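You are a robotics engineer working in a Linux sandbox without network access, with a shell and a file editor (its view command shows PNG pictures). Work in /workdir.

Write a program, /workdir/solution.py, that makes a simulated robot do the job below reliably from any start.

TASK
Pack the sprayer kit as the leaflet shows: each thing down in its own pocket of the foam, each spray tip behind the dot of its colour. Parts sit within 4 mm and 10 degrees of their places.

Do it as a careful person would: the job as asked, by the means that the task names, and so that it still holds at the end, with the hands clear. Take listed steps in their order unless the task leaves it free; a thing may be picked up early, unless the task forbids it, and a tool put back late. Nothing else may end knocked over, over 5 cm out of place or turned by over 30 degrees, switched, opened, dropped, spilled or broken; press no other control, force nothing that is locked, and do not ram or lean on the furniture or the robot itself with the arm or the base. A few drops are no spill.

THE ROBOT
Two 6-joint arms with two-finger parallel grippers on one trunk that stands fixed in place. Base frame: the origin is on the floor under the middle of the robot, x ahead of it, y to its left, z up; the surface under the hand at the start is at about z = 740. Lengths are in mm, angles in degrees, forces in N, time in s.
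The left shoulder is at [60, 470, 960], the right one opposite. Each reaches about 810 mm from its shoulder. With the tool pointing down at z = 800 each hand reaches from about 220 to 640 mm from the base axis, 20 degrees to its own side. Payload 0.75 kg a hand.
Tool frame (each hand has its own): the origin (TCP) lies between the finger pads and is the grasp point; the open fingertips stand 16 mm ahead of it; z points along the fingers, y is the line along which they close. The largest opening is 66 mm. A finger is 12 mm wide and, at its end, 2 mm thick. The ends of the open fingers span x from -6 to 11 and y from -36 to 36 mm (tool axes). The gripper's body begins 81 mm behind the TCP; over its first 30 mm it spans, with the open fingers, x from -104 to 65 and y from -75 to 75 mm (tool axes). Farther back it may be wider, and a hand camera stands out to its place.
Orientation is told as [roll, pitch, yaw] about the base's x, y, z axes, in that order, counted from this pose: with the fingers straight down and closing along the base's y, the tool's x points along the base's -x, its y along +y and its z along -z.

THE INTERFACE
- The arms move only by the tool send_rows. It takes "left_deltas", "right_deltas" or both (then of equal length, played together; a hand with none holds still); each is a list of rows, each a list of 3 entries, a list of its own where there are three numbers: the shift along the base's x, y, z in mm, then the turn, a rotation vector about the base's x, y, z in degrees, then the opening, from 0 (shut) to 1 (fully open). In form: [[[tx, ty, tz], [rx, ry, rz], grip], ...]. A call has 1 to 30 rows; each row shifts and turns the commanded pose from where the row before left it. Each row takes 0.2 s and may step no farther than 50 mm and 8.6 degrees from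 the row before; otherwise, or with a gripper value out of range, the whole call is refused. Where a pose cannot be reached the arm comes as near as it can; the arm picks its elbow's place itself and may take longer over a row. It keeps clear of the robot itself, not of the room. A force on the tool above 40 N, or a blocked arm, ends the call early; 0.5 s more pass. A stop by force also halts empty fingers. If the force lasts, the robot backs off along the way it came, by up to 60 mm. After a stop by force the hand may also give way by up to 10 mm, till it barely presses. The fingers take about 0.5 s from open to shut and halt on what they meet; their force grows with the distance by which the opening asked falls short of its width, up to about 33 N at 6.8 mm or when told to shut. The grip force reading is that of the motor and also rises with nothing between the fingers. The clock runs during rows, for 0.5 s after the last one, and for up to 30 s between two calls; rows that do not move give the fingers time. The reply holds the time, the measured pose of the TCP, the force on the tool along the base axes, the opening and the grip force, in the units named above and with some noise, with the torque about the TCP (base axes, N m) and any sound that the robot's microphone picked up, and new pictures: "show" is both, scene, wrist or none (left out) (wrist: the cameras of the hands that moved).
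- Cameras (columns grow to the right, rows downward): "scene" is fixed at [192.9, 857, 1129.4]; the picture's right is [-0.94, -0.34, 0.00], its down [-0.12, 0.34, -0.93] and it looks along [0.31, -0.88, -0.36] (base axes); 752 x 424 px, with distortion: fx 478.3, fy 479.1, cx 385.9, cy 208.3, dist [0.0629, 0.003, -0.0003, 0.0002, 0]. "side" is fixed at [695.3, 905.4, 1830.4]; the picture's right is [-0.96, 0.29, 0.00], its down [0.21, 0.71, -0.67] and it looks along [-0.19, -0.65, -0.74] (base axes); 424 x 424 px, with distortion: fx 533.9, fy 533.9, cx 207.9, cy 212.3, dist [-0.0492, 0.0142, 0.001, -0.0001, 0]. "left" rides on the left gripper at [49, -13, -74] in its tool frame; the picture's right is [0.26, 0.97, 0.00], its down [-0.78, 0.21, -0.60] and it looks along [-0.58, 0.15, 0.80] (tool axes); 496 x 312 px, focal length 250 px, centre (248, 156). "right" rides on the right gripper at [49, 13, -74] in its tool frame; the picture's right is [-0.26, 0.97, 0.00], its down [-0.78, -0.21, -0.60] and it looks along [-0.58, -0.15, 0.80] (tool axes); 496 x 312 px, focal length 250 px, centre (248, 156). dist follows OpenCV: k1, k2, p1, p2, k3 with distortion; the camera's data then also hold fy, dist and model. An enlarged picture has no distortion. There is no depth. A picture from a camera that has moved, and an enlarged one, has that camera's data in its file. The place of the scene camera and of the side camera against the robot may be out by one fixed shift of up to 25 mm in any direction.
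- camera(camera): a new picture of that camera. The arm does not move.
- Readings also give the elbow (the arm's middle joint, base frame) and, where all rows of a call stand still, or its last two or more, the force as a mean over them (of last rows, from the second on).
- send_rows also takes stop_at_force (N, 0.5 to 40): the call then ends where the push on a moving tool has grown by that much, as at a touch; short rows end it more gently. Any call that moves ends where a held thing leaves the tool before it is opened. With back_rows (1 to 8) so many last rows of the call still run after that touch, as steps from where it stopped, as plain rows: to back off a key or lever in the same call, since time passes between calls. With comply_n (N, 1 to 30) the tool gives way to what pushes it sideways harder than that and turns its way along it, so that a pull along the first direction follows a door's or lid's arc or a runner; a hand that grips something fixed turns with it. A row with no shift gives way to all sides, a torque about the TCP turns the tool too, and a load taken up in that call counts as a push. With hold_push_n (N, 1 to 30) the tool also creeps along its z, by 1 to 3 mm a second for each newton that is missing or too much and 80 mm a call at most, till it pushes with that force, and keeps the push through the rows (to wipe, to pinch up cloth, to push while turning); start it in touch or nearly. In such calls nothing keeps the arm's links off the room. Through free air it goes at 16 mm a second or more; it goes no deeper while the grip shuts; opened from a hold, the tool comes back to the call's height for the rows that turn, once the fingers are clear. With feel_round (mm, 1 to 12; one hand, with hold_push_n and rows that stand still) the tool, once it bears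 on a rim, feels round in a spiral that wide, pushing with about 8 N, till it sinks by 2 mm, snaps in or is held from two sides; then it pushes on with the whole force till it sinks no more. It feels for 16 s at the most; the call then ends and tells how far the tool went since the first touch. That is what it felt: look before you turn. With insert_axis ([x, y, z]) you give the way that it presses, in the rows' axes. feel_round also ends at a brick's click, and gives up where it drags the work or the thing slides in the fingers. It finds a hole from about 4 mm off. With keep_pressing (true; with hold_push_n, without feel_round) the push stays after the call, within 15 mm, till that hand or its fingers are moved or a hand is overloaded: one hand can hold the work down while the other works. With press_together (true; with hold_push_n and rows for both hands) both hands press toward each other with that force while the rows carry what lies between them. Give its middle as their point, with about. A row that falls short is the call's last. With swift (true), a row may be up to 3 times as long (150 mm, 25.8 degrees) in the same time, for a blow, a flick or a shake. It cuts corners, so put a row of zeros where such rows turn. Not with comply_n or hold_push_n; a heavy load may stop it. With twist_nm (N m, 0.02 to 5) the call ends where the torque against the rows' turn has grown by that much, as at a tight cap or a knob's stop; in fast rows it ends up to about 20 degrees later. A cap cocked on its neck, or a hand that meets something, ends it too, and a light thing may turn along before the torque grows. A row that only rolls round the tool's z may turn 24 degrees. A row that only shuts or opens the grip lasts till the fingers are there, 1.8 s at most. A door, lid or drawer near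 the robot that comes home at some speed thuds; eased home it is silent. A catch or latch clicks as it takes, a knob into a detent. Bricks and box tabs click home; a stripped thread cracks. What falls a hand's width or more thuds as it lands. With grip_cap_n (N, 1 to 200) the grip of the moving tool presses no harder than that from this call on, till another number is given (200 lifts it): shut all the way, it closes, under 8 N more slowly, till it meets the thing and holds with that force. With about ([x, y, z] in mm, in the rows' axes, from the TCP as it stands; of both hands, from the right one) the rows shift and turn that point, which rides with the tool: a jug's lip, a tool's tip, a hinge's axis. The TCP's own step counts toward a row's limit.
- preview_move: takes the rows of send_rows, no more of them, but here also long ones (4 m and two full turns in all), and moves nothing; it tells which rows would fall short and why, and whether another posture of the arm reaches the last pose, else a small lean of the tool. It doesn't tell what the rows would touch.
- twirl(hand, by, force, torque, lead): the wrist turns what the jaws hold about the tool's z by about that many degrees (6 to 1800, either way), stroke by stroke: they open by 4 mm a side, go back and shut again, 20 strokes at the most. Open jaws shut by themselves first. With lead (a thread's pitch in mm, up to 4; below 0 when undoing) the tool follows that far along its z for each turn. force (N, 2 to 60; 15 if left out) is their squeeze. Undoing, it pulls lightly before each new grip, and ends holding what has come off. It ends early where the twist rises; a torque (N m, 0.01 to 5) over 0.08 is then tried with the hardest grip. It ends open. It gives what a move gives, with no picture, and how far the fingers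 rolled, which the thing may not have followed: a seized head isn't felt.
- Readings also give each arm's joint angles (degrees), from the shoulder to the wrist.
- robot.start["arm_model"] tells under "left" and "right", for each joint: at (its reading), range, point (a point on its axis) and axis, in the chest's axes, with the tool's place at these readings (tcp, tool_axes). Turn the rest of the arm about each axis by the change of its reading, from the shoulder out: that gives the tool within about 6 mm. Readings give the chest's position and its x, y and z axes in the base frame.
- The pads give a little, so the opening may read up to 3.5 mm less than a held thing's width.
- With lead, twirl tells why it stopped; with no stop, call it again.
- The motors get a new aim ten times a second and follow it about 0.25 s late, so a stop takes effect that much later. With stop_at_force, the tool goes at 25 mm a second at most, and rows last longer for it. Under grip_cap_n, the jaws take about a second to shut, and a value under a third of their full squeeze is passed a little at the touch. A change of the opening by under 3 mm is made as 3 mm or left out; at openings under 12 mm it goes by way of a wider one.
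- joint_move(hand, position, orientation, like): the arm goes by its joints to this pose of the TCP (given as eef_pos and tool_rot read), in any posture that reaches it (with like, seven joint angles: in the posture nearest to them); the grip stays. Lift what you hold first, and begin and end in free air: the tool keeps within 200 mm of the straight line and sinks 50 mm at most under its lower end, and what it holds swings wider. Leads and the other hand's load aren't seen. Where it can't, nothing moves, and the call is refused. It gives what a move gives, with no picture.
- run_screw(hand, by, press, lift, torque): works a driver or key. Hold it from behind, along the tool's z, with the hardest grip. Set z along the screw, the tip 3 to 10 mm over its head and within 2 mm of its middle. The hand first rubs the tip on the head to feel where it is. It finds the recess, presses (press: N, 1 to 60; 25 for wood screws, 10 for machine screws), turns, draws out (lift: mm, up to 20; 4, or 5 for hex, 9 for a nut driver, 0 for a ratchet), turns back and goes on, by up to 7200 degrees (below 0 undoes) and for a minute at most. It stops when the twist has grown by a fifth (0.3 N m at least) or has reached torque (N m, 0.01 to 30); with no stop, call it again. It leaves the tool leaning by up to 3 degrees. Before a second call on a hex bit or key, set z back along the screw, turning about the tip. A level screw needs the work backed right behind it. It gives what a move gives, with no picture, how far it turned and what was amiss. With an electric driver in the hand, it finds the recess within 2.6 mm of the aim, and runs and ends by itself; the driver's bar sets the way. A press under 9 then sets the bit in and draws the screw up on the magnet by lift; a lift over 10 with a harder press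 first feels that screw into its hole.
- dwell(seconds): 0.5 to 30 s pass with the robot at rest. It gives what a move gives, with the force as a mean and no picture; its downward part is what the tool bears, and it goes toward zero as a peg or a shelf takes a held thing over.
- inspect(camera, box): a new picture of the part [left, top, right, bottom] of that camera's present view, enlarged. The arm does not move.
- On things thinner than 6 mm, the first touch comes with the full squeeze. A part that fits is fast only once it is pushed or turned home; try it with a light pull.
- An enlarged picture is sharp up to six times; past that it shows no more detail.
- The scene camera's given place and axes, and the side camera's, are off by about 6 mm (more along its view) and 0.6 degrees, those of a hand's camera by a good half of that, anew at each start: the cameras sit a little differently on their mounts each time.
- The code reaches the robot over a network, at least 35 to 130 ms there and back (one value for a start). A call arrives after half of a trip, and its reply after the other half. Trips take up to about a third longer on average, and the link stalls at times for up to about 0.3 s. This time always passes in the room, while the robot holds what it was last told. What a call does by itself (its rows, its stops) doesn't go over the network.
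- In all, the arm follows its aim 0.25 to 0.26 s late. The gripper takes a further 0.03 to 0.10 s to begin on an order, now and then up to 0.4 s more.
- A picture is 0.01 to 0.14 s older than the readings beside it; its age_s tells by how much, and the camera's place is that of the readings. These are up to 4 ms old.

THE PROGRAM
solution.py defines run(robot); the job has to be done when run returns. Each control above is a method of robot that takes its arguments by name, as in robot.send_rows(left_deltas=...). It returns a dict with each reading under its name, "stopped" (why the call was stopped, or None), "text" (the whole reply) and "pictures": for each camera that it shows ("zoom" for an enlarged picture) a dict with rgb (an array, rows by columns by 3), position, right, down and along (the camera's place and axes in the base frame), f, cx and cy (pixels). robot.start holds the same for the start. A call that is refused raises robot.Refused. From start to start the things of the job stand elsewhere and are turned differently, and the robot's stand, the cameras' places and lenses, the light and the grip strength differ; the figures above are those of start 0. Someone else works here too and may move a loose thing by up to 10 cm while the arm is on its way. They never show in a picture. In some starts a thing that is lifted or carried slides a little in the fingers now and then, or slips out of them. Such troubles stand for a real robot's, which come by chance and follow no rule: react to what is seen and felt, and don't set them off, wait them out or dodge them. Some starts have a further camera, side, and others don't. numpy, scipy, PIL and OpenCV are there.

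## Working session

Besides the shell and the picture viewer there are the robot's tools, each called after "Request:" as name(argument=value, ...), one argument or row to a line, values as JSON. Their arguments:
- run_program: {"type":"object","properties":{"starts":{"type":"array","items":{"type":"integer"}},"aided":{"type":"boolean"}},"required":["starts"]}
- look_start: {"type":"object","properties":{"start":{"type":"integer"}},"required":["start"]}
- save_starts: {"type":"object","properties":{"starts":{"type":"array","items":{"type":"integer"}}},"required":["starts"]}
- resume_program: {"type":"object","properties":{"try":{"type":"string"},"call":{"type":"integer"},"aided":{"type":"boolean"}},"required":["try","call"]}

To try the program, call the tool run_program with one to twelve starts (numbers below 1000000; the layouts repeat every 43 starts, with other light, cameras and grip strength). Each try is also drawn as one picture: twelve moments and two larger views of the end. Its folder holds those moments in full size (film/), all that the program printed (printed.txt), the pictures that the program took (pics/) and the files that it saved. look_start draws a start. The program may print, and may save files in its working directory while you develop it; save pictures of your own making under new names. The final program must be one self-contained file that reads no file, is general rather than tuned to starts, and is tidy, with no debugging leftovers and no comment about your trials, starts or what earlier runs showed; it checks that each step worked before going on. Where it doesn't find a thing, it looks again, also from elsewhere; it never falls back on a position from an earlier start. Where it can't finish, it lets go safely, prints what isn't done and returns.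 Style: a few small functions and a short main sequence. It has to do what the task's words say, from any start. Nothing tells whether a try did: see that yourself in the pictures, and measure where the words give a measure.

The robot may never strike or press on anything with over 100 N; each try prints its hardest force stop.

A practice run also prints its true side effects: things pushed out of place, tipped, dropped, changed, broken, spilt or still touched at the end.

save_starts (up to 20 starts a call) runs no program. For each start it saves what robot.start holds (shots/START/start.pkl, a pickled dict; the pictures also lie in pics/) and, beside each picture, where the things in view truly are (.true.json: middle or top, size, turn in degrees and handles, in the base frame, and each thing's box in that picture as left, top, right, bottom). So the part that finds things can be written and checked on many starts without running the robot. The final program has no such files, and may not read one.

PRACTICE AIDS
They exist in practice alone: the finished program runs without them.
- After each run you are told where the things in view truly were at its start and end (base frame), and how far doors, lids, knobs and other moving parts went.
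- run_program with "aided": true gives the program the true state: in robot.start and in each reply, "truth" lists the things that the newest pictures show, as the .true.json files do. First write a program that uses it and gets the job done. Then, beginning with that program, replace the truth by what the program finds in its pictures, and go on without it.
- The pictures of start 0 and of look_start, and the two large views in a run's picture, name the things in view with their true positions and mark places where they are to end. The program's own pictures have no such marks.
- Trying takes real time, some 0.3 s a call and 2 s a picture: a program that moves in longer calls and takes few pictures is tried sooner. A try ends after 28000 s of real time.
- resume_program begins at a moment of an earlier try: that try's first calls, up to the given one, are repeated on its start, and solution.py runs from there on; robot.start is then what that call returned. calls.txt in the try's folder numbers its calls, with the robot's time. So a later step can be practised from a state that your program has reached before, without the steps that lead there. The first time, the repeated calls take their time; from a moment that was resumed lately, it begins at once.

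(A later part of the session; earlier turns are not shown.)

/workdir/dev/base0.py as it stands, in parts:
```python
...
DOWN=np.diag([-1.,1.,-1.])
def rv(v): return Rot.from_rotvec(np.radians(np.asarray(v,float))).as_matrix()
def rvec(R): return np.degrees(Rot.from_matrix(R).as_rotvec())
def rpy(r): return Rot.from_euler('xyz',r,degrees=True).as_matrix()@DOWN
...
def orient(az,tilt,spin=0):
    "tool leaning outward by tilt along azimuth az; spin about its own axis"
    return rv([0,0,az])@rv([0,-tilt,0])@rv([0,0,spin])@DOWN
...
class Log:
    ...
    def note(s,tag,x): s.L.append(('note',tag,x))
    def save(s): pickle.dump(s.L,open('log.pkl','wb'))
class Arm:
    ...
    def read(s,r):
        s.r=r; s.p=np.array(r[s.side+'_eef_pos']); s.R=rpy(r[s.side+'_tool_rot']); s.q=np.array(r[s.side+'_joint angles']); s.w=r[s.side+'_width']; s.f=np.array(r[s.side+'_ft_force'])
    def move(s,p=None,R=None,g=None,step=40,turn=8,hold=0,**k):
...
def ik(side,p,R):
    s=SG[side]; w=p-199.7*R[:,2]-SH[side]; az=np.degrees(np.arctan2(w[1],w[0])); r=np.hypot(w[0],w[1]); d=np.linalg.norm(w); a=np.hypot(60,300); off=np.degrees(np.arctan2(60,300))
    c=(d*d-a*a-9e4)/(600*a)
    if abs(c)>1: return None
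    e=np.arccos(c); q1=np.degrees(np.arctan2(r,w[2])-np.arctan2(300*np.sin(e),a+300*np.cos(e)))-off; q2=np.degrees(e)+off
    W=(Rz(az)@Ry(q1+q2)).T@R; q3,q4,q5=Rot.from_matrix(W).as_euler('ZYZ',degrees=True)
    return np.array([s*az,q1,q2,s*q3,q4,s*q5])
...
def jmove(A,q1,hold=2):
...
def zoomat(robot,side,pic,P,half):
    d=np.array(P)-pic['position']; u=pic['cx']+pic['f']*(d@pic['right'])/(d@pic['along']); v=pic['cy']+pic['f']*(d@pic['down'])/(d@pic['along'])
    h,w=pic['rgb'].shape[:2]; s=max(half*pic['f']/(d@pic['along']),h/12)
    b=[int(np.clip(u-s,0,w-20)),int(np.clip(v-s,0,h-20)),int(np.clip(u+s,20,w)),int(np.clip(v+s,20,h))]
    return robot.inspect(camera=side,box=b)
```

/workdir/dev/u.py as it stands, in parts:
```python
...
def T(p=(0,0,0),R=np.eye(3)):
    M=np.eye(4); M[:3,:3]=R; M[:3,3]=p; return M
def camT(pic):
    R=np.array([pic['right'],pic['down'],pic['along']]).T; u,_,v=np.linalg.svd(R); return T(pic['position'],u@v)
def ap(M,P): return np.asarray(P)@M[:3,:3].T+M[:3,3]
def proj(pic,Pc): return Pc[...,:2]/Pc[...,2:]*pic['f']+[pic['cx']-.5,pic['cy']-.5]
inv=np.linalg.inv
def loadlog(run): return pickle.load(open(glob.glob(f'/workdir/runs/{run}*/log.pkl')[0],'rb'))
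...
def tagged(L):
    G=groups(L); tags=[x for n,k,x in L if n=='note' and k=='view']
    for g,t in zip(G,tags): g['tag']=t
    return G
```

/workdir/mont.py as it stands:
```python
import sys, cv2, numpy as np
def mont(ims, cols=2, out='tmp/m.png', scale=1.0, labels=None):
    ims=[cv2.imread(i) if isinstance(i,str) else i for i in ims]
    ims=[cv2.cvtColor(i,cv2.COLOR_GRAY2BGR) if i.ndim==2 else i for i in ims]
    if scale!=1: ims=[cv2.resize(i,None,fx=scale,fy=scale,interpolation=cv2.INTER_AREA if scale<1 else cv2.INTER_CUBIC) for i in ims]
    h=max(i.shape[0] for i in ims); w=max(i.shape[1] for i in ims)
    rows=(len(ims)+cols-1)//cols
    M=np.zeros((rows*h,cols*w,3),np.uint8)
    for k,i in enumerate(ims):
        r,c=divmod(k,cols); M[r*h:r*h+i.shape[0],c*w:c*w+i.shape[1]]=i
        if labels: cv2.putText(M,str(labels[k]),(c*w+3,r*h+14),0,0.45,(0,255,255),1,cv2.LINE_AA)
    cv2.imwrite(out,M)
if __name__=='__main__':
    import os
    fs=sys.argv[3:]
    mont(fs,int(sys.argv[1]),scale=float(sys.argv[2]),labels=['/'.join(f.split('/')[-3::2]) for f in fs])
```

```bash
cd /workdir && cat dev/e4.py dev/e5.py tmp/f1.py tmp/f2.py && python - <<'E'
import sys; sys.path.insert(0,'dev')
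from u import *
L=loadlog('009')
n,k,r=[l for l in L if l[0]=='send_rows'][5]
print({a:b for a,b in r.items() if a not in('pictures','truth')})
L=loadlog('006'); p=tagged(L)[3]['pics'][0]; print({a:b for a,b in p.items() if a!='rgb'})
print(L[0][2]['arm_model']['left'])
E
```

```text
def run(robot):
    robot=Log(robot); A=Arm(robot,'right'); s='right'; out=[]
    def go(q,hold=0):
        p,R=fk(s,q); A.move(p,R,hold=hold); qm=ik(s,A.p,A.R); out.append((tag,q,qm,A.f,A.r['time_s']))
    for k,(p,tilt,side) in enumerate((([400,-400,870],0,0),([520,-80,870],35,0),([450,-250,870],15,25))):
        q0=ik(s,np.array(p,float),orient(azim(s,p),tilt)@rv([side,0,0])); jmove(A,q0); print(q0)
        tag=(k,'hold')
        for i in range(4): go(q0,8)
        tri=np.r_[np.arange(0,2,.5),np.arange(2,-2,-.25),np.arange(-2,2.01,.25)]
        tag=(k,'all')
        for a in tri: go(q0+a*np.array([.5,1,-1,1,1,1]))
        if k==1:
            for j in (1,2,4):
                tag=(k,j)
                for a in tri[::2]: go(q0+a*np.eye(6)[j])
    pickle.dump(out,open('hyst.pkl','wb'))
def run(robot):
    A=Arm(robot,'right'); s='right'; out={}
    p=np.array([450,-200,870.]); q0=ik(s,p,orient(azim(s,p),10)); jmove(A,q0); A.move(hold=10)
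    for j,st in ((5,.1),(3,.1),(4,.1),(0,.04),(2,.1),(1,.15)):
        o=[]
        for i in range(30):
            q0[j]+=st; A.move(*fk(s,q0)); o.append(np.delete(A.q,2)-q0)
        out[j]=np.array(o)
    r=robot.preview_move(right_deltas=[[[0,0,1],[0,0,0],1]]); print(r)
    r=robot.preview_move(right_deltas=[[[40,0,0],[0,0,0],1]]*8); print(r['text'])
    pickle.dump(out,open('jit.pkl','wb'))
import sys; sys.path.insert(0,'dev')
from u import *
exec(open('dev/base0.py').read())
for run in ('005_start2','005_start1','005_start5'):
  L=loadlog(run)
  for side in SH:
    r0=L[0][2]; cp=np.array(r0[side+'_eef_pos']); cR=rpy(r0[side+'_tool_rot']); qm=ik(side,cp,cR); E=[];D=[];Q=[]
    for n,k,r in L[1:]:
        if n!='send_rows' or side+'_deltas' not in k: continue
        for d,w,g in k[side+'_deltas']: cp=cp+d; cR=rv(w)@cR
        q=ik(side,np.array(r[side+'_eef_pos']),rpy(r[side+'_tool_rot']))
        if np.any(k[side+'_deltas'][-1][0]): qm=q; continue
        E.append(ik(side,cp,cR)-q); D.append(q-qm); Q.append(q); qm=q
    E,D,Q=map(np.array,(E,D,Q))
    print(run,side)
    for j in range(6):
        m=abs(D[:,j])>1; q=np.radians(Q[m]); 
        tool=np.array([fk(side,a)[1][:,2] for a in Q[m]]); az=SG[side]*q[:,0]; rad=tool[:,0]*np.cos(az)+tool[:,1]*np.sin(az)
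        A=np.c_[np.sign(D[m,j]),np.ones(m.sum()),np.sin(q[:,1]+.197),np.sin(q[:,1]+q[:,2]),rad]
        c=np.linalg.lstsq(A,E[m,j],rcond=None)[0]; c2=np.linalg.lstsq(A[:,:2],E[m,j],rcond=None)[0]
        print('  j',j,c2,'rms %.2f'%(E[m,j]-A[:,:2]@c2).std(),'|',c,'rms %.2f'%(E[m,j]-A@c).std())
    if run=='005_start2' and side=='right':
        o=np.argsort(D[:,1]); print(np.c_[D[o,1],E[o,1],Q[o,1],Q[o,2],D[o,2],E[o,2]][::2])
import sys; sys.path.insert(0,'dev')
from u import *
exec(open('dev/base0.py').read())
L=loadlog('005_start1'); side='right'
r0=L[0][2]; cp=np.array(r0[side+'_eef_pos']); cR=rpy(r0[side+'_tool_rot']); qm=ik(side,cp,cR); t=0;c=0
keys=set()
for n,k,r in L[1:]:
    if n!='send_rows': continue
    keys|=set(r)
    t0=t;t=r['time_s']
    if side+'_deltas' not in k: continue
    for d,w,g in k[side+'_deltas']: cp=cp+d; cR=rv(w)@cR
    p=np.array(r[side+'_eef_pos']);R=rpy(r[side+'_tool_rot']); q=ik(side,p,R)
    c+=1
    if c<45: print(len(k[side+'_deltas']),'%.1f'%(t-t0),(p-cp).round(1),rvec(R@cR.T).round(1),(ik(side,cp,cR)-q).round(1),(q-qm).round(0),r[side+'_ft_force']); qm=q
print(keys)Traceback (most recent call last):
  File "<stdin>", line 3, in <module>
  File "/workdir/dev/u.py", line 17, in loadlog
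    def loadlog(run): return pickle.load(open(glob.glob(f'/workdir/runs/{run}*/log.pkl')[0],'rb'))
                                              ~~~~~~~~~~~~~~~~~~~~~~~~~~~~~~~~~~~~~~~~~~^^^
IndexError: list index out of range
```

```bash
cd /workdir && python - <<'E'
import sys; sys.path.insert(0,'dev')
from u import *
L=loadlog('006')
n,k,r=[l for l in L if l[0]=='send_rows'][5]
print({a:b for a,b in r.items() if a not in('pictures','truth','text')})
p=tagged(L)[3]['pics'][0]; print({a:(b.tolist() if hasattr(b,'tolist') else b) for a,b in p.items() if a!='rgb'})
o=pickle.load(open(glob.glob('runs/009*/jit.pkl')[0],'rb'))
for j in o:
    print(j); print(np.round(o[j].T,1))
E
```

```text
{'stopped': None, 'time_s': 24.7, 'left_eef_pos': [387.8, -50.8, 912.4], 'left_tool_rot': [-10.5, 31.6, 63.5], 'left_ft_force': [-16.7, 17.8, -1.9], 'left_mean force': [-15.42, 17.78, -1.74], 'left_torque': [-0.15, -0.27, 0.16], 'left_width': 65.9, 'left_grasp_force': 0.0, 'left_joint angles': [50.4, 41.3, 0.0, 61.5, 28.5, 56.5, 105.3], 'left_elbow': [214.9, 283.0, 1146.0], 'right_eef_pos': [307.7, -530.7, 1018.9], 'right_tool_rot': [0.9, 0.5, -9.9], 'right_ft_force': [6.1, -1.1, 0.3], 'right_mean force': [6.31, -1.12, 0.49], 'right_torque': [-0.02, 0.09, -0.01], 'right_width': 65.9, 'right_grasp_force': 0.0, 'right_joint angles': [-14.5, -18.6, 0.0, 117.2, 0.8, 82.0, -4.7], 'right_elbow': [22.0, -459.9, 1262.9], "left joints allow a turn about the tool's z of": [280.0, -70.0], 'chest position': [-0.0, -0.1, 959.9], 'chest axes': [[1.0, 0.0, 0.0], [0.0, 1.0, 0.0], [0.0, 0.0, 1.0]]}
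{'position': [356.3, -51.4, 1082.5], 'right': [-0.3621, -0.9204, -0.1476], 'down': [-0.9262, 0.3374, 0.1683], 'along': [-0.1051, 0.1977, -0.9747], 'f': 249.7, 'cx': 248.0, 'cy': 156.0, 'age_s': 0.049}
5
[[-0.1 -0.1 -0.3 -0.3 -0.3 -0.3 -0.3 -0.3 -0.3 -0.3 -0.3 -0.3 -0.3 -0.3 -0.3 -0.3 -0.3 -0.3 -0.3 -0.4 -0.4 -0.4 -0.4 -0.4 -0.4 -0.4 -0.4 -0.4 -0.4 -0.4]
 [-0.9 -0.9 -0.9 -0.9 -0.9 -0.9 -0.9 -0.9 -0.8 -0.8 -0.8 -0.8 -0.8 -0.8 -0.8 -0.7 -0.7 -0.7 -0.7 -0.7 -0.7 -0.7 -0.6 -0.6 -0.6 -0.6 -0.6 -0.6 -0.6 -0.6]
 [ 0.2  0.3  0.3  0.3  0.3  0.3  0.3  0.3  0.3  0.3  0.3  0.3  0.4  0.4  0.4  0.4  0.3  0.4  0.4  0.4  0.3  0.3  0.3  0.3  0.3  0.3  0.3  0.3  0.3  0.2]
 [ 0.8  0.8  1.2  1.2  1.2  1.   1.   1.   1.   1.   1.2  1.2  1.2  1.2  1.   1.   1.1  1.2  1.2  1.2  1.2  1.   1.   1.1  1.2  1.2  1.2  1.2  1.   1. ]
 [ 0.5  0.5  0.4  0.4  0.4  0.4  0.4  0.4  0.4  0.4  0.4  0.4  0.4  0.3  0.4  0.4  0.4  0.4  0.4  0.4  0.4  0.4  0.4  0.4  0.4  0.4  0.4  0.4  0.6  0.6]
 [-0.5 -0.6 -1.2 -1.3 -1.4 -1.  -1.1 -1.1 -1.2 -1.3 -1.3 -1.4 -1.5 -1.6 -1.2 -1.3 -1.3 -1.4 -1.5 -1.6 -1.7 -1.4 -1.4 -1.2 -1.3 -1.4 -1.5 -1.6 -1.1 -1.2]]
3
[[-0.4 -0.4 -0.4 -0.4 -0.4 -0.4 -0.4 -0.4 -0.3 -0.3 -0.3 -0.3 -0.3 -0.3 -0.3 -0.3 -0.3 -0.3 -0.3 -0.3 -0.3 -0.3 -0.3 -0.3 -0.3 -0.3 -0.3 -0.3 -0.2 -0.2]
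 [-0.5 -0.5 -0.5 -0.5 -0.5 -0.5 -0.5 -0.5 -0.5 -0.5 -0.5 -0.5 -0.5 -0.4 -0.4 -0.4 -0.4 -0.4 -0.4 -0.4 -0.4 -0.4 -0.4 -0.4 -0.4 -0.4 -0.4 -0.4 -0.4 -0.4]
 [ 0.2  0.3  0.3  0.3  0.3  0.3  0.3  0.3  0.3  0.4  0.4  0.4  0.4  0.4  0.4  0.4  0.4  0.4  0.4  0.4  0.5  0.5  0.5  0.5  0.5  0.5  0.5  0.5  0.5  0.6]
 [ 0.9  0.8  0.9  0.8  0.7  0.6  0.6  0.7  0.7  0.7  0.6  0.7  0.7  0.6  0.5  0.6  0.5  0.4  0.9  0.9  0.8  0.7  0.7  0.7  0.6  0.5  0.5  0.4  0.9  0.9]
 [ 0.6  0.3  0.4  0.4  0.4  0.4  0.4  0.5  0.3  0.3  0.3  0.5  0.5  0.5  0.5  0.5  0.5  0.5  0.4  0.4  0.4  0.4  0.4  0.4  0.3  0.3  0.3  0.3  0.3  0.3]
 [-1.2 -0.9 -0.9 -0.9 -0.9 -0.9 -0.9 -0.9 -0.9 -0.9 -0.9 -0.9 -0.9 -0.9 -0.6 -0.6 -0.6 -0.6 -0.9 -1.  -1.  -1.  -0.7 -0.7 -0.7 -0.7 -0.7 -0.7 -0.9 -1. ]]
4
[[-0.3 -0.3 -0.3 -0.3 -0.3 -0.3 -0.3 -0.3 -0.3 -0.3 -0.3 -0.3 -0.3 -0.3 -0.3 -0.3 -0.3 -0.3 -0.3 -0.3 -0.3 -0.3 -0.3 -0.3 -0.3 -0.3 -0.3 -0.3 -0.3 -0.3]
 [-0.4 -0.4 -0.4 -0.4 -0.4 -0.3 -0.3 -0.3 -0.3 -0.3 -0.3 -0.3 -0.3 -0.3 -0.3 -0.3 -0.3 -0.3 -0.3 -0.3 -0.3 -0.3 -0.3 -0.3 -0.3 -0.3 -0.3 -0.3 -0.3 -0.3]
 [ 0.7  0.8  0.8  0.8  0.8  0.8  0.8  0.8  0.8  0.8  0.8  0.8  0.8  0.8  0.8  0.9  0.9  0.9  0.9  0.9  1.1  1.1  1.1  1.1  1.2  1.2  1.1  1.1  1.1  1.1]
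 [ 0.9  0.9  0.6  0.8  0.8  0.8  0.8  0.8  0.9  0.7  0.7  0.7  0.7  0.7  0.7  0.9  0.9  0.9  0.9  0.9  0.9  0.8  0.8  0.8  0.8  1.   1.   1.   1.   0.8]
 [-0.  -0.1 -0.2  0.1  0.1 -0.  -0.1 -0.2 -0.3  0.1 -0.  -0.1 -0.2 -0.3 -0.4 -0.2 -0.2 -0.3 -0.4 -0.5 -0.5 -0.4 -0.5 -0.6 -0.7 -0.2 -0.2 -0.3 -0.4 -0.1]
 [-1.  -1.  -0.4 -0.4 -0.5 -0.5 -0.5 -0.5 -0.6 -0.5 -0.5 -0.5 -0.5 -0.5 -0.5 -0.6 -0.6 -0.6 -0.6 -0.7 -0.7 -0.6 -0.6 -0.6 -0.6 -0.7 -0.7 -0.7 -0.7 -0.5]]
0
[[-0.3 -0.4 -0.4 -0.5 -0.5 -0.3 -0.4 -0.4 -0.5 -0.4 -0.4 -0.4 -0.4 -0.5 -0.4 -0.4 -0.4 -0.3 -0.4 -0.4 -0.2 -0.3 -0.3 -0.4 -0.3 -0.3 -0.3 -0.3 -0.3 -0.3]
 [-0.3 -0.3 -0.3 -0.3 -0.4 -0.4 -0.4 -0.4 -0.4 -0.4 -0.4 -0.4 -0.4 -0.4 -0.4 -0.4 -0.4 -0.4 -0.4 -0.4 -0.4 -0.4 -0.4 -0.4 -0.4 -0.4 -0.4 -0.4 -0.4 -0.4]
 [ 1.1  1.   1.   1.   1.   1.   1.   1.   1.   1.   1.   1.1  1.1  1.1  1.1  1.1  1.1  1.1  1.1  1.1  1.1  1.1  1.   1.   1.   1.   1.   1.   1.   1. ]
 [ 0.8  0.8  0.7  0.7  0.7  0.7  0.7  0.7  0.7  0.7  0.7  0.7  0.7  0.7  0.8  0.8  0.8  0.8  0.8  0.8  0.8  0.8  0.9  0.9  0.9  0.9  0.9  0.9  0.9  0.9]
 [-0.1 -0.1 -0.1 -0.  -0.  -0.  -0.  -0.  -0.1 -0.1 -0.1 -0.1 -0.1 -0.1 -0.1 -0.1 -0.1 -0.1 -0.2 -0.2 -0.2 -0.2  0.1  0.1  0.1  0.1 -0.1 -0.2 -0.2 -0.2]
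 [-0.5 -0.5 -0.5 -0.5 -0.5 -0.3 -0.3 -0.6 -0.6 -0.6 -0.6 -0.6 -0.6 -0.6 -0.6 -0.6 -0.5 -0.4 -0.4 -0.4 -0.3 -0.3 -0.6 -0.6 -0.6 -0.6 -0.5 -0.5 -0.4 -0.4]]
2
[[-0.3 -0.2 -0.2 -0.2 -0.2 -0.2 -0.2 -0.2 -0.2 -0.2 -0.2 -0.2 -0.2 -0.2 -0.2 -0.2 -0.2 -0.2 -0.2 -0.2 -0.2 -0.2 -0.2 -0.2 -0.2 -0.2 -0.2 -0.2 -0.2 -0.2]
 [-0.4 -0.4 -0.4 -0.4 -0.4 -0.4 -0.4 -0.4 -0.4 -0.4 -0.4 -0.4 -0.4 -0.4 -0.4 -0.4 -0.4 -0.4 -0.4 -0.4 -0.4 -0.4 -0.4 -0.4 -0.4 -0.4 -0.4 -0.4 -0.4 -0.4]
 [ 0.9  0.8  0.8  0.9  0.9  0.8  0.9  0.8  1.1  1.   0.9  0.8  1.1  1.   0.9  0.9  0.9  1.   0.9  1.2  1.1  1.   1.1  1.1  1.   0.9  0.8  1.   0.9  1. ]
 [ 0.9  0.9  0.9  0.9  0.7  0.6  0.6  0.7  0.7  0.8  0.8  0.8  0.8  0.9  0.9  0.6  0.6  0.6  0.7  0.7  0.8  0.8  0.9  0.9  0.6  0.6  0.6  0.6  0.7  0.7]
 [-0.2 -0.2 -0.2 -0.2 -0.2 -0.2 -0.2 -0.2 -0.3 -0.3 -0.3 -0.3 -0.4 -0.3 -0.3 -0.3 -0.3 -0.4 -0.4 -0.4 -0.4 -0.4 -0.4 -0.4 -0.3 -0.3 -0.3 -0.3 -0.3 -0.4]
 [-0.4 -0.4 -0.4 -0.4 -0.2 -0.2 -0.2 -0.2 -0.2 -0.2 -0.2 -0.2 -0.3 -0.3 -0.4 -0.3 -0.3 -0.3 -0.3 -0.4 -0.4 -0.5 -0.5 -0.6 -0.6 -0.5 -0.5 -0.5 -0.5 -0.6]]
1
[[-0.2 -0.2 -0.2 -0.2 -0.2 -0.2 -0.2 -0.2 -0.2 -0.2 -0.2 -0.2 -0.2 -0.2 -0.2 -0.2 -0.2 -0.2 -0.2 -0.2 -0.2 -0.2 -0.2 -0.2 -0.2 -0.2 -0.2 -0.2 -0.2 -0.2]
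 [-0.5 -0.7 -0.8 -1.  -1.1 -1.3 -1.1 -1.3 -1.3 -1.2 -1.3 -1.2 -1.1 -1.3 -1.3 -1.3 -1.3 -1.4 -1.2 -1.3 -1.2 -1.3 -1.4 -1.3 -1.4 -1.4 -1.4 -1.4 -1.4 -1.4]
 [ 1.   1.1  1.1  1.1  1.2  1.4  1.4  1.4  1.4  1.4  1.4  1.3  1.3  1.3  1.3  1.3  1.3  1.3  1.4  1.4  1.4  1.4  1.4  1.4  1.4  1.4  1.4  1.4  1.5  1.5]
 [ 0.8  0.7  0.7  0.7  0.7  0.7  0.7  0.7  0.7  0.6  0.6  0.6  0.6  0.6  0.6  0.6  0.6  0.6  0.6  0.6  0.6  0.6  0.6  0.6  0.6  0.6  0.6  0.6  0.6  0.6]
 [-0.4 -0.  -0.  -0.  -0.3 -0.5 -0.3 -0.3 -0.3 -0.4 -0.4 -0.3 -0.3 -0.3 -0.5 -0.5 -0.5 -0.5 -0.5 -0.5 -0.7 -0.7 -0.7 -0.7 -0.7 -0.6 -0.6 -0.6 -0.6 -0.6]
 [-0.7 -0.8 -0.8 -0.8 -0.7 -0.7 -0.3 -0.3 -0.3 -0.3 -0.3 -0.3 -0.3 -0.3 -0.3 -0.3 -0.3 -0.3 -0.3 -0.3 -0.3 -0.3 -0.3 -0.3 -0.3 -0.3 -0.3 -0.3 -0.3 -0.3]]
```

```bash
cd /workdir && cat > dev/e6.py <<'E'
def run(robot):
    A=Arm(robot,'right'); s='right'; out={}
    def absolute(p,rot):
        r=robot.joint_move(hand=s,position=list(p),orientation=list(rot)); A.read(r); A.cp,A.cR=np.array(p,float),rpy(rot)
    def rec():
        r=A.r; return np.r_[A.cp,rvec(A.cR@DOWN),A.p,r[s+'_tool_rot'],np.delete(A.q,2),r[s+'_ft_force'],r[s+'_torque'],r['time_s']]
    for yaw in (0,40):
        absolute([450,-470,900],[0,0,yaw]); o=[rec()]
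        for i in range(50): A.move(R=rv([0,0,.1])@A.cR); o.append(rec())
        out['yaw',yaw]=np.array(o)
    absolute([450,-470,900],[0,0,0]); o=[rec()]
    for i in range(50): A.move(R=rv([0,.1,0])@A.cR); o.append(rec())
    out['pitch']=np.array(o)
    absolute([560,-470,900],[0,0,0]); o=[rec()]
    for i in range(50): A.move(A.cp+[0,.2,0]); o.append(rec())
    for i in range(30): A.move(A.cp-[0,.2,0]); o.append(rec())
    out['y']=np.array(o)
    pickle.dump(out,open('jit.pkl','wb'))
E
cat dev/base0.py dev/e6.py > solution.py
```

```text
(no output)
```

Request:
run_program(
  starts=[0],
  aided=true,
)

```text
start 0: the program ran to its end; ended at 188 s after 234 calls; force stops 0; side effects: none; picture: runs/010_start0/film.png
truly, at the start (base frame, mm): kit box middle [547.0, -60.0, 772.0], turned -93.0 degrees; cordless sprayer middle [619.0, 277.0, 764.0], turned -92.0 degrees; refill bottle middle [559.0, 225.0, 762.0], turned -91.0 degrees; refill bottle middle [437.0, 178.0, 762.0], turned -94.0 degrees; cleaning brush middle [414.0, 431.0, 748.0], turned -43.0 degrees; spare battery middle [616.0, -283.0, 749.0], turned -21.0 degrees; banded cable hank middle [427.0, 291.0, 749.0], turned 113.0 degrees; small funnel middle [686.0, -536.0, 762.0], turned 39.0 degrees; dosing cup middle [581.0, -620.0, 761.0], turned 8.0 degrees; charging adaptor middle [602.0, -446.0, 761.0], turned 17.0 degrees; spray tip middle [515.0, -412.0, 755.0], turned -61.0 degrees; spray tip middle [510.0, -362.0, 755.0], turned -106.0 degrees; spray tip middle [547.0, -291.0, 755.0], turned 32.0 degrees; spare filter middle [354.0, -545.0, 756.0], turned 91.0 degrees; spare filter middle [613.0, -373.0, 756.0], turned -116.0 degrees; kitting board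 middle [428.0, -410.0, 746.0], turned -90.0 degrees
truly, at the end (base frame, mm): kit box middle [547.0, -60.0, 772.0], turned -93.0 degrees; cordless sprayer middle [619.0, 277.0, 764.0], turned -92.0 degrees; refill bottle middle [559.0, 225.0, 762.0], turned -91.0 degrees; refill bottle middle [437.0, 178.0, 762.0], turned -94.0 degrees; cleaning brush middle [414.0, 431.0, 748.0], turned -43.0 degrees; spare battery middle [616.0, -283.0, 749.0], turned -21.0 degrees; banded cable hank middle [427.0, 291.0, 749.0], turned 113.0 degrees; small funnel middle [686.0, -536.0, 762.0], turned 39.0 degrees; dosing cup middle [581.0, -620.0, 761.0], turned 8.0 degrees; charging adaptor middle [602.0, -446.0, 761.0], turned 17.0 degrees; spray tip middle [515.0, -412.0, 755.0], turned -61.0 degrees; spray tip middle [510.0, -362.0, 755.0], turned -106.0 degrees; spray tip middle [547.0, -291.0, 755.0], turned 32.0 degrees; spare filter middle [354.0, -545.0, 756.0], turned 91.0 degrees; spare filter middle [613.0, -373.0, 756.0], turned -116.0 degrees; kitting board middle [428.0, -410.0, 746.0], turned -90.0 degrees
```

```bash
cd /workdir && python - <<'E'
import sys; sys.path.insert(0,'dev')
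from u import *
np.set_printoptions(linewidth=250)
o=pickle.load(open(glob.glob('runs/010*/jit.pkl')[0],'rb'))
f=lambda a:' '.join('%g'%round(x,1) for x in a)
for k in (('yaw',0),('yaw',40)):
    a=o[k]; print(k,'\n cmd',f(a[:,5]),'\n yaw',f(a[:,11]),'\n roll',f(a[:,9]),'\n x',f(a[::5,6]),'\n z',f(a[::5,8]))
a=o['pitch']; print('pitch\n cmd',f(a[:,4]),'\n got',f(a[:,10]),'\n x',f(a[:,6]),'\n q1',f(a[:,13]),'\n q2',f(a[:,14]),'\n q4',f(a[:,16]))
a=o['y']; print('y\n cmd',f(a[:,1]+470),'\n got',f(a[:,7]+470),'\n fy',f(a[:,19]),'\n q0',f(a[:,12]),'\n z',f(a[::4,8]),'\n fz',f(a[::4,20]))
E
```

```text
('yaw', 0) 
 cmd 0 0.1 0.2 0.3 0.4 0.5 0.6 0.7 0.8 0.9 1 1.1 1.2 1.3 1.4 1.5 1.6 1.7 1.8 1.9 2 2.1 2.2 2.3 2.4 2.5 2.6 2.7 2.8 2.9 3 3.1 3.2 3.3 3.4 3.5 3.6 3.7 3.8 3.9 4 4.1 4.2 4.3 4.4 4.5 4.6 4.7 4.8 4.9 5 
 yaw -0.1 -0.1 -0.1 -0.1 -0.1 0.4 0.4 0.4 0.5 0.6 0.6 1 1 1 1.3 1.4 1.4 1.4 1.4 1.9 1.9 1.9 1.9 2 2 2 2.2 2.4 2.4 2.9 2.9 2.9 2.9 3.3 3.3 3.3 3.3 3.3 3.4 3.5 3.5 3.9 3.9 3.9 4 4.1 4.1 4.6 4.6 4.6 4.8 
 roll 0.1 0.1 0.1 0.1 0.1 0.1 0.2 0.2 0 0 0 0 0 0 0 0.1 0.1 0.1 0.1 0.1 0.1 0.1 0.1 -0.1 -0.1 -0.1 -0.1 0 0 0 0 0 0 0.1 0.1 0.1 0.1 0.1 -0.1 -0.1 -0.1 0.1 0.1 0.1 -0.1 -0.1 -0.1 0.1 0.1 0.1 0.1 
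 x 449.7 448.3 448.1 447.9 447.9 447.8 447.8 447.6 448 447.8 447.5 
 z 900.3 897.6 897.1 896.8 896.6 896.2 896.1 896.2 895.9 895.3 894.9
('yaw', 40) 
 cmd 40 40.1 40.2 40.3 40.4 40.5 40.6 40.7 40.8 40.9 41 41.1 41.2 41.3 41.4 41.5 41.6 41.7 41.8 41.9 42 42.1 42.2 42.3 42.4 42.5 42.6 42.7 42.8 42.9 43 43.1 43.2 43.3 43.4 43.5 43.6 43.7 43.8 43.9 44 44.1 44.2 44.3 44.4 44.5 44.6 44.7 44.8 44.9 45 
 yaw 39.4 40 40 40 40.1 40.2 40.2 40.2 40.2 40.7 40.9 40.9 40.9 40.9 40.9 40.9 40.9 41.1 41.5 41.7 41.7 41.9 41.9 41.9 42.2 42.2 42.2 42.4 42.4 42.4 42.4 42.6 42.6 43.1 43.3 43.3 43.3 43.4 43.4 43.7 43.7 43.7 43.8 43.9 43.9 43.9 44.2 44.2 44.7 44.7 44.8 
 roll 0.4 0.5 0.5 0.5 0.5 0.5 0.5 0.5 0.5 0.6 0.6 0.6 0.6 0.6 0.6 0.6 0.6 0.5 0.7 0.7 0.7 0.7 0.7 0.7 0.6 0.6 0.6 0.6 0.6 0.6 0.6 0.6 0.6 0.7 0.7 0.7 0.7 0.7 0.7 0.7 0.6 0.6 0.6 0.6 0.6 0.6 0.6 0.6 0.7 0.7 0.7 
 x 447.7 447.7 447.3 447.3 447.2 447.3 447.2 447.4 447.3 447.4 447.4 
 z 894.9 894.6 894.7 894.4 894.2 893.9 893.8 893.8 893.7 893.7 893.8
pitch
 cmd 0 0.1 0.2 0.3 0.4 0.5 0.6 0.7 0.8 0.9 1 1.1 1.2 1.3 1.4 1.5 1.6 1.7 1.8 1.9 2 2.1 2.2 2.3 2.4 2.5 2.6 2.7 2.8 2.9 3 3.1 3.2 3.3 3.4 3.5 3.6 3.7 3.8 3.9 4 4.1 4.2 4.3 4.4 4.5 4.6 4.7 4.8 4.9 5 
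 got 1 1 1 1 1.2 1.2 1.5 1.5 1.4 1.4 1.4 1.4 1.9 1.9 1.9 1.9 1.9 1.9 2.4 2.4 2.4 2.4 2.4 3 3 2.9 2.9 2.9 3.5 3.5 3.5 3.5 3.5 3.9 4 4 4 4 4 4.5 4.5 4.5 4.5 4.5 5.1 5 5 5 5 5.5 5.5 
 x 446.9 446.9 446.9 446.9 446.4 446.5 445.9 446 446.4 446.4 446.5 446.7 447 447.1 447.3 447.4 447.5 447.4 446.1 446.3 446.4 446.5 446.6 446.2 446.4 446.5 447 447.1 446.9 447.1 447.2 447.3 447.4 446.3 446.5 446.6 446.8 446.8 446.9 446.3 446.4 446.6 446.7 446.8 446.6 446.8 447.1 447.3 447.4 447.4 447.5 
 q1 13.4 13.4 13.4 13.4 13.5 13.5 13.5 13.5 13.5 13.5 13.5 13.5 13.7 13.7 13.7 13.7 13.7 13.7 13.9 13.9 13.9 14 14 14.2 14.3 14.3 14.3 14.3 14.6 14.6 14.6 14.6 14.6 14.8 14.9 14.9 14.9 14.9 14.9 15.3 15.3 15.3 15.3 15.3 15.6 15.6 15.6 15.6 15.6 15.9 16 
 q2 105.3 105.3 105.3 105.3 105.3 105.3 105.2 105.1 105 105 105 104.9 104.4 104.4 104.4 104.3 104.3 104.3 104.2 104.1 104.1 104.1 104 103.6 103.6 103.6 103.5 103.5 103.1 103 103 103 103 102.9 102.8 102.7 102.7 102.7 102.6 102.3 102.3 102.2 102.2 102.2 101.7 101.7 101.7 101.6 101.6 101.2 101.1 
 q4 62.3 62.3 62.3 62.3 62.5 62.5 62.9 62.9 62.9 63 63 63 63.9 63.9 63.9 63.9 63.9 63.9 64.4 64.4 64.4 64.4 64.4 65.1 65.1 65.2 65.2 65.2 65.9 65.9 65.9 65.9 65.9 66.3 66.4 66.4 66.4 66.4 66.4 67 67 67.1 67.1 67.1 67.8 67.8 67.8 67.8 67.8 68.5 68.5
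y
 cmd 0 0.2 0.4 0.6 0.8 1 1.2 1.4 1.6 1.8 2 2.2 2.4 2.6 2.8 3 3.2 3.4 3.6 3.8 4 4.2 4.4 4.6 4.8 5 5.2 5.4 5.6 5.8 6 6.2 6.4 6.6 6.8 7 7.2 7.4 7.6 7.8 8 8.2 8.4 8.6 8.8 9 9.2 9.4 9.6 9.8 10 9.8 9.6 9.4 9.2 9 8.8 8.6 8.4 8.2 8 7.8 7.6 7.4 7.2 7 6.8 6.6 6.4 6.2 6 5.8 5.6 5.4 5.2 5 4.8 4.6 4.4 4.2 4 
 got 0.2 0.1 0.1 0.1 0.1 0.1 0.1 0.1 0.1 0.4 0.5 1.1 1.2 1.2 1.2 1.3 2.1 2.1 2.2 2.8 2.8 3 3.1 3.8 3.8 3.9 3.9 4 4.4 4.5 4.5 4.6 5.1 5.2 5.7 6.2 6.4 7 7 7 7.1 7.1 7.7 7.8 7.8 7.9 8.9 9 9 9 9 9.1 9.1 9.2 9.2 9.2 9.2 9.2 9.1 9 9 8.7 8.7 7.6 7.5 7.5 7.5 7.3 7.3 7.2 7.1 7 5.6 5.6 5.5 5.3 5.2 5 5 4.9 4.9 
 fy 0.1 -1 -0.2 0.6 0 0.1 -0.9 0.1 -0.3 -0.8 -1.4 -0.1 -0.1 0 -0.4 -0.5 0.2 0.3 -0.3 -0.2 -1.4 -0.1 -0.7 -0.6 -0.8 -0.6 -1 -1.8 -0.7 -0.5 0.7 -0.3 -0.4 0.2 -0.5 0.5 -0.8 -1.2 -0.4 -1.1 -0.4 -1 -0.6 -1.1 -1.1 0.4 -1.1 -0.6 0.7 -0.3 -1.9 -0.5 -0.1 -1.1 0.8 -0.7 0.3 0 0.2 1.3 0.3 0.3 1 -0.4 0.3 0.2 0.3 1 -0.5 0.6 0.4 1 -0.3 0.1 0.1 0 0.4 0.1 0.4 1.5 0.8 
 q0 0 0 0 0 0 0 0 0 0 0.1 0.1 0.1 0.1 0.1 0.2 0.2 0.2 0.2 0.2 0.3 0.3 0.3 0.3 0.4 0.4 0.4 0.4 0.4 0.5 0.5 0.5 0.5 0.6 0.6 0.6 0.7 0.7 0.8 0.8 0.8 0.8 0.8 0.9 0.9 0.9 0.9 1 1 1 1 1 1 1 1 1 1 1 1 1 1 1 1 1 0.9 0.9 0.9 0.9 0.8 0.8 0.8 0.8 0.8 0.6 0.6 0.6 0.6 0.6 0.6 0.6 0.6 0.6 
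 z 894.4 894.5 894.5 894.2 894 893.9 893.4 892.8 892.5 892.4 892.2 892.3 892.1 892 891.9 891.6 891.4 891.4 891.1 890.9 890.7 
 fz -1.8 -0.9 -0.9 0.7 0.6 0.8 1.6 0.9 0.9 -0.3 0.8 0.1 0.3 -0.6 1.6 0.9 0.9 -0.1 0.2 0.4 1.1
```

```bash
cd /workdir && cat > dev/e7.py <<'E'
def run(robot):
    A=Arm(robot,'right'); s='right'; out={}
    def absolute(p,rot):
        r=robot.joint_move(hand=s,position=list(p),orientation=list(rot)); A.read(r); A.cp,A.cR=np.array(p,float),rpy(rot)
    def rec():
        r=A.r; return np.r_[A.cp,rvec(A.cR@DOWN),A.p,r[s+'_tool_rot'],np.delete(A.q,2),r[s+'_ft_force'],r[s+'_torque'],r['time_s']]
    absolute([560,-470,900],[0,0,0]); A.move(hold=25)
    for st in (.5,1.1,1.5,2.1,3,5):
        o=[rec()]
        for i in range(16): A.move(A.cp+[0,st,0]); o.append(rec())
        out['y',st]=np.array(o)
    for st in (.3,.55,.8,1.5):
        o=[rec()]
        for i in range(16): A.move(R=rv([0,0,st])@A.cR); o.append(rec())
        out['yaw',st]=np.array(o)
    absolute([560,-470,1000],[0,0,0]); A.move(A.cp-[0,0,30])
    for st in (.5,1.1,2.1,3):
        o=[rec()]
        for i in range(16): A.move(A.cp-[0,0,st]); o.append(rec())
        out['z',st]=np.array(o)
    absolute([400,-470,850],[0,0,0]); A.move(A.cp+[30,0,0])
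    for st in (.5,1.1,2.1,3):
        o=[rec()]
        for i in range(16): A.move(A.cp+[st,0,0]); o.append(rec())
        out['x',st]=np.array(o)
    pickle.dump(out,open('jit.pkl','wb'))
E
cat dev/base0.py dev/e7.py > solution.py
```

```text
(no output)
```

Request:
run_program(
  starts=[0],
  aided=true,
)

```text
start 0: the program ran to its end; ended at 240 s after 294 calls; force stops 0; side effects: none; picture: runs/011_start0/film.png
truly, at the start (base frame, mm): kit box middle [547.0, -60.0, 772.0], turned -93.0 degrees; cordless sprayer middle [619.0, 277.0, 764.0], turned -92.0 degrees; refill bottle middle [559.0, 225.0, 762.0], turned -91.0 degrees; refill bottle middle [437.0, 178.0, 762.0], turned -94.0 degrees; cleaning brush middle [414.0, 431.0, 748.0], turned -43.0 degrees; spare battery middle [616.0, -283.0, 749.0], turned -21.0 degrees; banded cable hank middle [427.0, 291.0, 749.0], turned 113.0 degrees; small funnel middle [686.0, -536.0, 762.0], turned 39.0 degrees; dosing cup middle [581.0, -620.0, 761.0], turned 8.0 degrees; charging adaptor middle [602.0, -446.0, 761.0], turned 17.0 degrees; spray tip middle [515.0, -412.0, 755.0], turned -61.0 degrees; spray tip middle [510.0, -362.0, 755.0], turned -106.0 degrees; spray tip middle [547.0, -291.0, 755.0], turned 32.0 degrees; spare filter middle [354.0, -545.0, 756.0], turned 91.0 degrees; spare filter middle [613.0, -373.0, 756.0], turned -116.0 degrees; kitting board middle [428.0, -410.0, 746.0], turned -90.0 degrees
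truly, at the end (base frame, mm): kit box middle [547.0, -60.0, 772.0], turned -93.0 degrees; cordless sprayer middle [619.0, 277.0, 764.0], turned -92.0 degrees; refill bottle middle [559.0, 225.0, 762.0], turned -91.0 degrees; refill bottle middle [437.0, 178.0, 762.0], turned -94.0 degrees; cleaning brush middle [414.0, 431.0, 748.0], turned -43.0 degrees; banded cable hank middle [427.0, 291.0, 749.0], turned 113.0 degrees; small funnel middle [686.0, -536.0, 762.0], turned 39.0 degrees; dosing cup middle [581.0, -620.0, 761.0], turned 8.0 degrees; charging adaptor middle [602.0, -446.0, 761.0], turned 17.0 degrees; spray tip middle [515.0, -412.0, 755.0], turned -61.0 degrees; spray tip middle [510.0, -362.0, 755.0], turned -106.0 degrees; spray tip middle [547.0, -291.0, 755.0], turned 32.0 degrees; spare filter middle [354.0, -545.0, 756.0], turned 91.0 degrees; spare filter middle [613.0, -373.0, 756.0], turned -116.0 degrees; kitting board middle [428.0, -410.0, 746.0], turned -90.0 degrees; closed sprayer carton middle [893.0, -503.0, 842.0], turned -89.0 degrees
```

```bash
cd /workdir && python - <<'E'
import sys; sys.path.insert(0,'dev')
from u import *
o=pickle.load(open(glob.glob('runs/011*/jit.pkl')[0],'rb'))
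f=lambda a:' '.join('%4.1f'%x for x in a)
for (k,st),a in o.items():
    if k=='yaw': print(k,st,f(a[:,11]-a[:,5]))
    else:
        for i,n in enumerate('xyz'):
            if n==k or k!='y' and n!='y': print(k,st,n,f(a[:,6+i]-a[:,i]))
E
```

```text
y 0.5 y  0.9  0.4 -0.1 -0.6 -1.1 -1.5 -1.3 -1.0 -1.4 -1.1 -0.7 -1.1 -0.8 -1.3 -1.7 -1.2 -1.6
y 1.1 y -1.6 -1.6 -1.7 -0.4 -1.4 -1.5 -1.4 -1.4 -1.4 -0.5 -1.3 -1.7 -2.0 -1.2 -1.5 -1.5 -1.3
y 1.5 y -1.3 -1.2 -0.6 -1.3 -1.8 -1.7 -1.3 -1.4 -1.2 -1.2 -1.4 -0.8 -1.3 -0.9 -0.9 -1.4 -2.0
y 2.1 y -2.0 -2.1 -1.9 -1.9 -1.6 -1.0 -1.3 -1.2 -1.3 -2.1 -1.4 -1.3 -1.1 -1.3 -2.0 -1.8 -1.7
y 3 y -1.7 -1.6 -1.6 -1.8 -1.4 -2.1 -2.4 -1.9 -1.7 -2.2 -2.6 -2.7 -2.3 -1.8 -1.3 -1.8 -1.6
y 5 y -1.6 -2.5 -2.4 -2.5 -2.1 -2.2 -2.6 -2.5 -2.5 -1.9 -2.1 -2.0 -3.2 -2.3 -2.6 -2.1 -2.9
yaw 0.3  0.0 -0.3 -0.3 -0.4 -0.5 -0.6 -0.5 -0.5 -0.6 -0.1 -0.4 -0.5 -0.6 -0.6 -0.2 -0.4 -0.4
yaw 0.55 -0.4 -0.2 -0.5 -0.3 -0.5 -0.2 -0.5 -0.4 -0.1 -0.4 -0.5 -0.2 -0.4 -0.2 -0.4 -0.2 -0.4
yaw 0.8 -0.4 -0.4 -0.4 -0.5 -0.5 -0.5 -0.6 -0.5 -0.4 -0.4 -0.5 -0.5 -0.3 -0.3 -0.3 -0.1 -0.1
yaw 1.5 -0.1 -0.2 -0.4 -0.2 -0.2 -0.5 -0.2 -0.4 -0.2 -0.3 -0.4 -0.1 -0.2 -0.4 -0.5 -0.4 -0.5
z 0.5 x -0.1 -0.3 -0.3 -0.6 -0.9 -1.0 -1.1 -1.6 -1.6 -1.4 -1.8 -1.8 -1.8 -1.9 -1.5 -1.6 -1.3
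z 0.5 z -21.4 -21.9 -21.3 -21.6 -21.8 -21.4 -20.8 -21.4 -20.8 -20.2 -21.6 -21.1 -20.6 -20.0 -19.5 -19.0 -18.5
z 1.1 x -1.3 -1.8 -1.5 -1.5 -1.8 -1.8 -1.8 -1.7 -1.4 -1.2 -1.5 -1.6 -1.4 -1.3 -1.9 -1.5 -1.1
z 1.1 z -18.5 -19.2 -18.2 -17.1 -17.6 -16.5 -16.0 -14.9 -15.2 -14.6 -15.1 -14.5 -13.5 -12.5 -13.1 -12.3 -11.5
z 2.1 x -1.1 -0.5 -1.0 -0.1 -0.4 -1.0 -1.4 -1.5 -1.1 -0.9 -0.9 -0.6 -0.7 -0.7 -0.9 -0.8 -0.9
z 2.1 z -11.5 -10.1 -10.3 -8.5 -8.2 -7.8 -7.8 -7.5 -5.6 -5.5 -4.7 -3.1 -2.8 -2.4 -1.7 -1.5 -1.9
z 3 x -0.9 -1.2 -0.8 -0.6 -0.1 -0.5 -0.4 -0.5 -1.6 -1.4 -1.3 -1.2 -1.2 -0.7 -0.6 -0.5 -1.4
z 3 z -1.9 -2.0 -2.1 -2.3 -2.3 -1.9 -1.9 -1.5 -1.7 -1.7 -1.8 -2.0 -1.8 -1.9 -1.7 -1.4 -1.5
x 0.5 x -5.4 -3.2 -3.5 -3.8 -4.2 -3.7 -3.9 -4.2 -4.0 -4.0 -3.9 -4.2 -4.5 -3.6 -3.9 -4.3 -4.6
x 0.5 z -4.5 -3.6 -3.8 -3.4 -3.4 -2.3 -2.5 -2.4 -2.6 -2.7 -2.9 -3.2 -3.1 -3.2 -3.1 -2.8 -2.9
x 1.1 x -4.6 -4.3 -4.0 -4.1 -3.9 -3.6 -3.3 -3.9 -3.3 -4.1 -3.6 -3.7 -3.4 -2.9 -3.8 -3.1 -3.6
x 1.1 z -2.9 -2.6 -3.0 -3.2 -3.5 -3.1 -3.3 -3.6 -3.0 -3.2 -3.8 -3.5 -4.1 -3.6 -3.5 -3.9 -3.3
x 2.1 x -3.6 -3.7 -4.2 -4.1 -3.3 -4.2 -4.0 -3.5 -3.2 -3.1 -3.7 -4.1 -4.4 -4.1 -4.0 -3.7 -3.1
x 2.1 z -3.3 -3.2 -3.8 -4.2 -3.9 -4.6 -3.7 -3.3 -3.4 -4.1 -5.0 -4.8 -4.5 -4.5 -5.0 -3.9 -3.8
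x 3 x -3.1 -3.7 -4.5 -3.9 -3.5 -3.8 -3.5 -3.5 -4.3 -3.9 -4.2 -4.3 -3.9 -3.5 -4.2 -4.0 -4.4
x 3 z -3.8 -4.0 -4.3 -4.5 -3.9 -4.6 -4.1 -5.0 -4.4 -5.0 -5.5 -5.1 -4.7 -5.6 -5.4 -4.9 -5.1
```

```bash
cd /workdir && cat > dev/e8.py <<'E'
def run(robot):
    robot=Log(robot); A=Arm(robot,'right'); s='right'; B=Arm(robot,'left')
    jmove(B,ik('left',np.array([200,620,1000.]),orient(50,0)))
    sc=robot.start['pictures']['scene']; p=np.array([420,-20,1000.]); d=p-sc['position']; az=np.degrees(np.arctan2(d[1],d[0]))
    for yaw,g in ((az+180,1),(az+180,.28),(az+90,.28),(az+90,1),(az+135,1),(az+45,1)):
        A.g=g; jmove(A,ik(s,p,orient(yaw,0)),hold=6)
        robot.note('view',(yaw,g))
        pic=robot.camera(camera='scene')['pictures']['scene']
        zoomat(robot,'scene',pic,A.p+[0,0,90],130); zoomat(robot,'scene',pic,A.p+[0,0,30],65)
    robot.save()
E
cat dev/base0.py dev/e8.py > solution.py
```

```text
(no output)
```

Request:
run_program(
  starts=[0],
  aided=true,
)

```text
start 0: the program crashed; ended at 6 s after 1 calls; force stops 0; side effects: none; picture: runs/012_start0/film.png
truly, at the start (base frame, mm): kit box middle [547.0, -60.0, 772.0], turned -93.0 degrees; cordless sprayer middle [619.0, 277.0, 764.0], turned -92.0 degrees; refill bottle middle [559.0, 225.0, 762.0], turned -91.0 degrees; refill bottle middle [437.0, 178.0, 762.0], turned -94.0 degrees; cleaning brush middle [414.0, 431.0, 748.0], turned -43.0 degrees; spare battery middle [616.0, -283.0, 749.0], turned -21.0 degrees; banded cable hank middle [427.0, 291.0, 749.0], turned 113.0 degrees; small funnel middle [686.0, -536.0, 762.0], turned 39.0 degrees; dosing cup middle [581.0, -620.0, 761.0], turned 8.0 degrees; charging adaptor middle [602.0, -446.0, 761.0], turned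 17.0 degrees; spray tip middle [515.0, -412.0, 755.0], turned -61.0 degrees; spray tip middle [510.0, -362.0, 755.0], turned -106.0 degrees; spray tip middle [547.0, -291.0, 755.0], turned 32.0 degrees; spare filter middle [354.0, -545.0, 756.0], turned 91.0 degrees; spare filter middle [613.0, -373.0, 756.0], turned -116.0 degrees; kitting board middle [428.0, -410.0, 746.0], turned -90.0 degrees
truly, at the end (base frame, mm): kit box middle [547.0, -60.0, 772.0], turned -93.0 degrees; cordless sprayer middle [619.0, 277.0, 764.0], turned -92.0 degrees; refill bottle middle [559.0, 225.0, 762.0], turned -91.0 degrees; refill bottle middle [437.0, 178.0, 762.0], turned -94.0 degrees; cleaning brush middle [414.0, 431.0, 748.0], turned -43.0 degrees; spare battery middle [616.0, -283.0, 749.0], turned -21.0 degrees; banded cable hank middle [427.0, 291.0, 749.0], turned 113.0 degrees; small funnel middle [686.0, -536.0, 762.0], turned 39.0 degrees; dosing cup middle [581.0, -620.0, 761.0], turned 8.0 degrees; charging adaptor middle [602.0, -446.0, 761.0], turned 17.0 degrees; spray tip middle [515.0, -412.0, 755.0], turned -61.0 degrees; spray tip middle [510.0, -362.0, 755.0], turned -106.0 degrees; spray tip middle [547.0, -291.0, 755.0], turned 32.0 degrees; spare filter middle [354.0, -545.0, 756.0], turned 91.0 degrees; spare filter middle [613.0, -373.0, 756.0], turned -116.0 degrees; kitting board middle [428.0, -410.0, 746.0], turned -90.0 degrees
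Traceback (most recent call last):
  File "solution.py", line 71, in run
    A.g=g; jmove(A,ik(s,p,orient(yaw,0)),hold=6)
           ~~~~~^^^^^^^^^^^^^^^^^^^^^^^^^^^^^^^^
  File "solution.py", line 52, in jmove
    q0=ik(A.side,A.cp,A.cR); n=int(max(abs(q1-q0)*[1.6,1.6,1.6,1.5,1.5,1.5])/7)+2; rows=[]
                                           ~~^~~
TypeError: unsupported operand type(s) for -: 'NoneType' and 'float'
```

```bash
cd /workdir && python - <<'E'
import sys; sys.path.insert(0,'dev')
from u import *
exec(open('dev/base0.py').read())
L=loadlog('012'); G=tagged(L); ims=[]
for g in G:
    p=g['pics'][1]; r=g['read']; Tt=T(r['right_eef_pos'],rpy(r['right_tool_rot'])); im=p['rgb'][...,::-1].copy()
    im=(255*(im/255.)**.6).astype(np.uint8)
    u=proj(p,ap(inv(camT(p))@Tt,[[0,0,0],[50,0,0],[0,50,0],[0,0,-81]])).astype(int)
    for k,c in zip((1,2,3),((0,0,255),(0,255,0),(255,0,0))): cv2.line(im,tuple(u[0]),tuple(u[k]),c,1)
    ims.append(im[:,130:-130])
mont(ims,3,'tmp/m.png',1.2)
E
```

```text
Traceback (most recent call last):
  File "<stdin>", line 4, in <module>
  File "/workdir/dev/u.py", line 17, in loadlog
    def loadlog(run): return pickle.load(open(glob.glob(f'/workdir/runs/{run}*/log.pkl')[0],'rb'))
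                                              ~~~~~~~~~~~~~~~~~~~~~~~~~~~~~~~~~~~~~~~~~~^^^
IndexError: list index out of range
```

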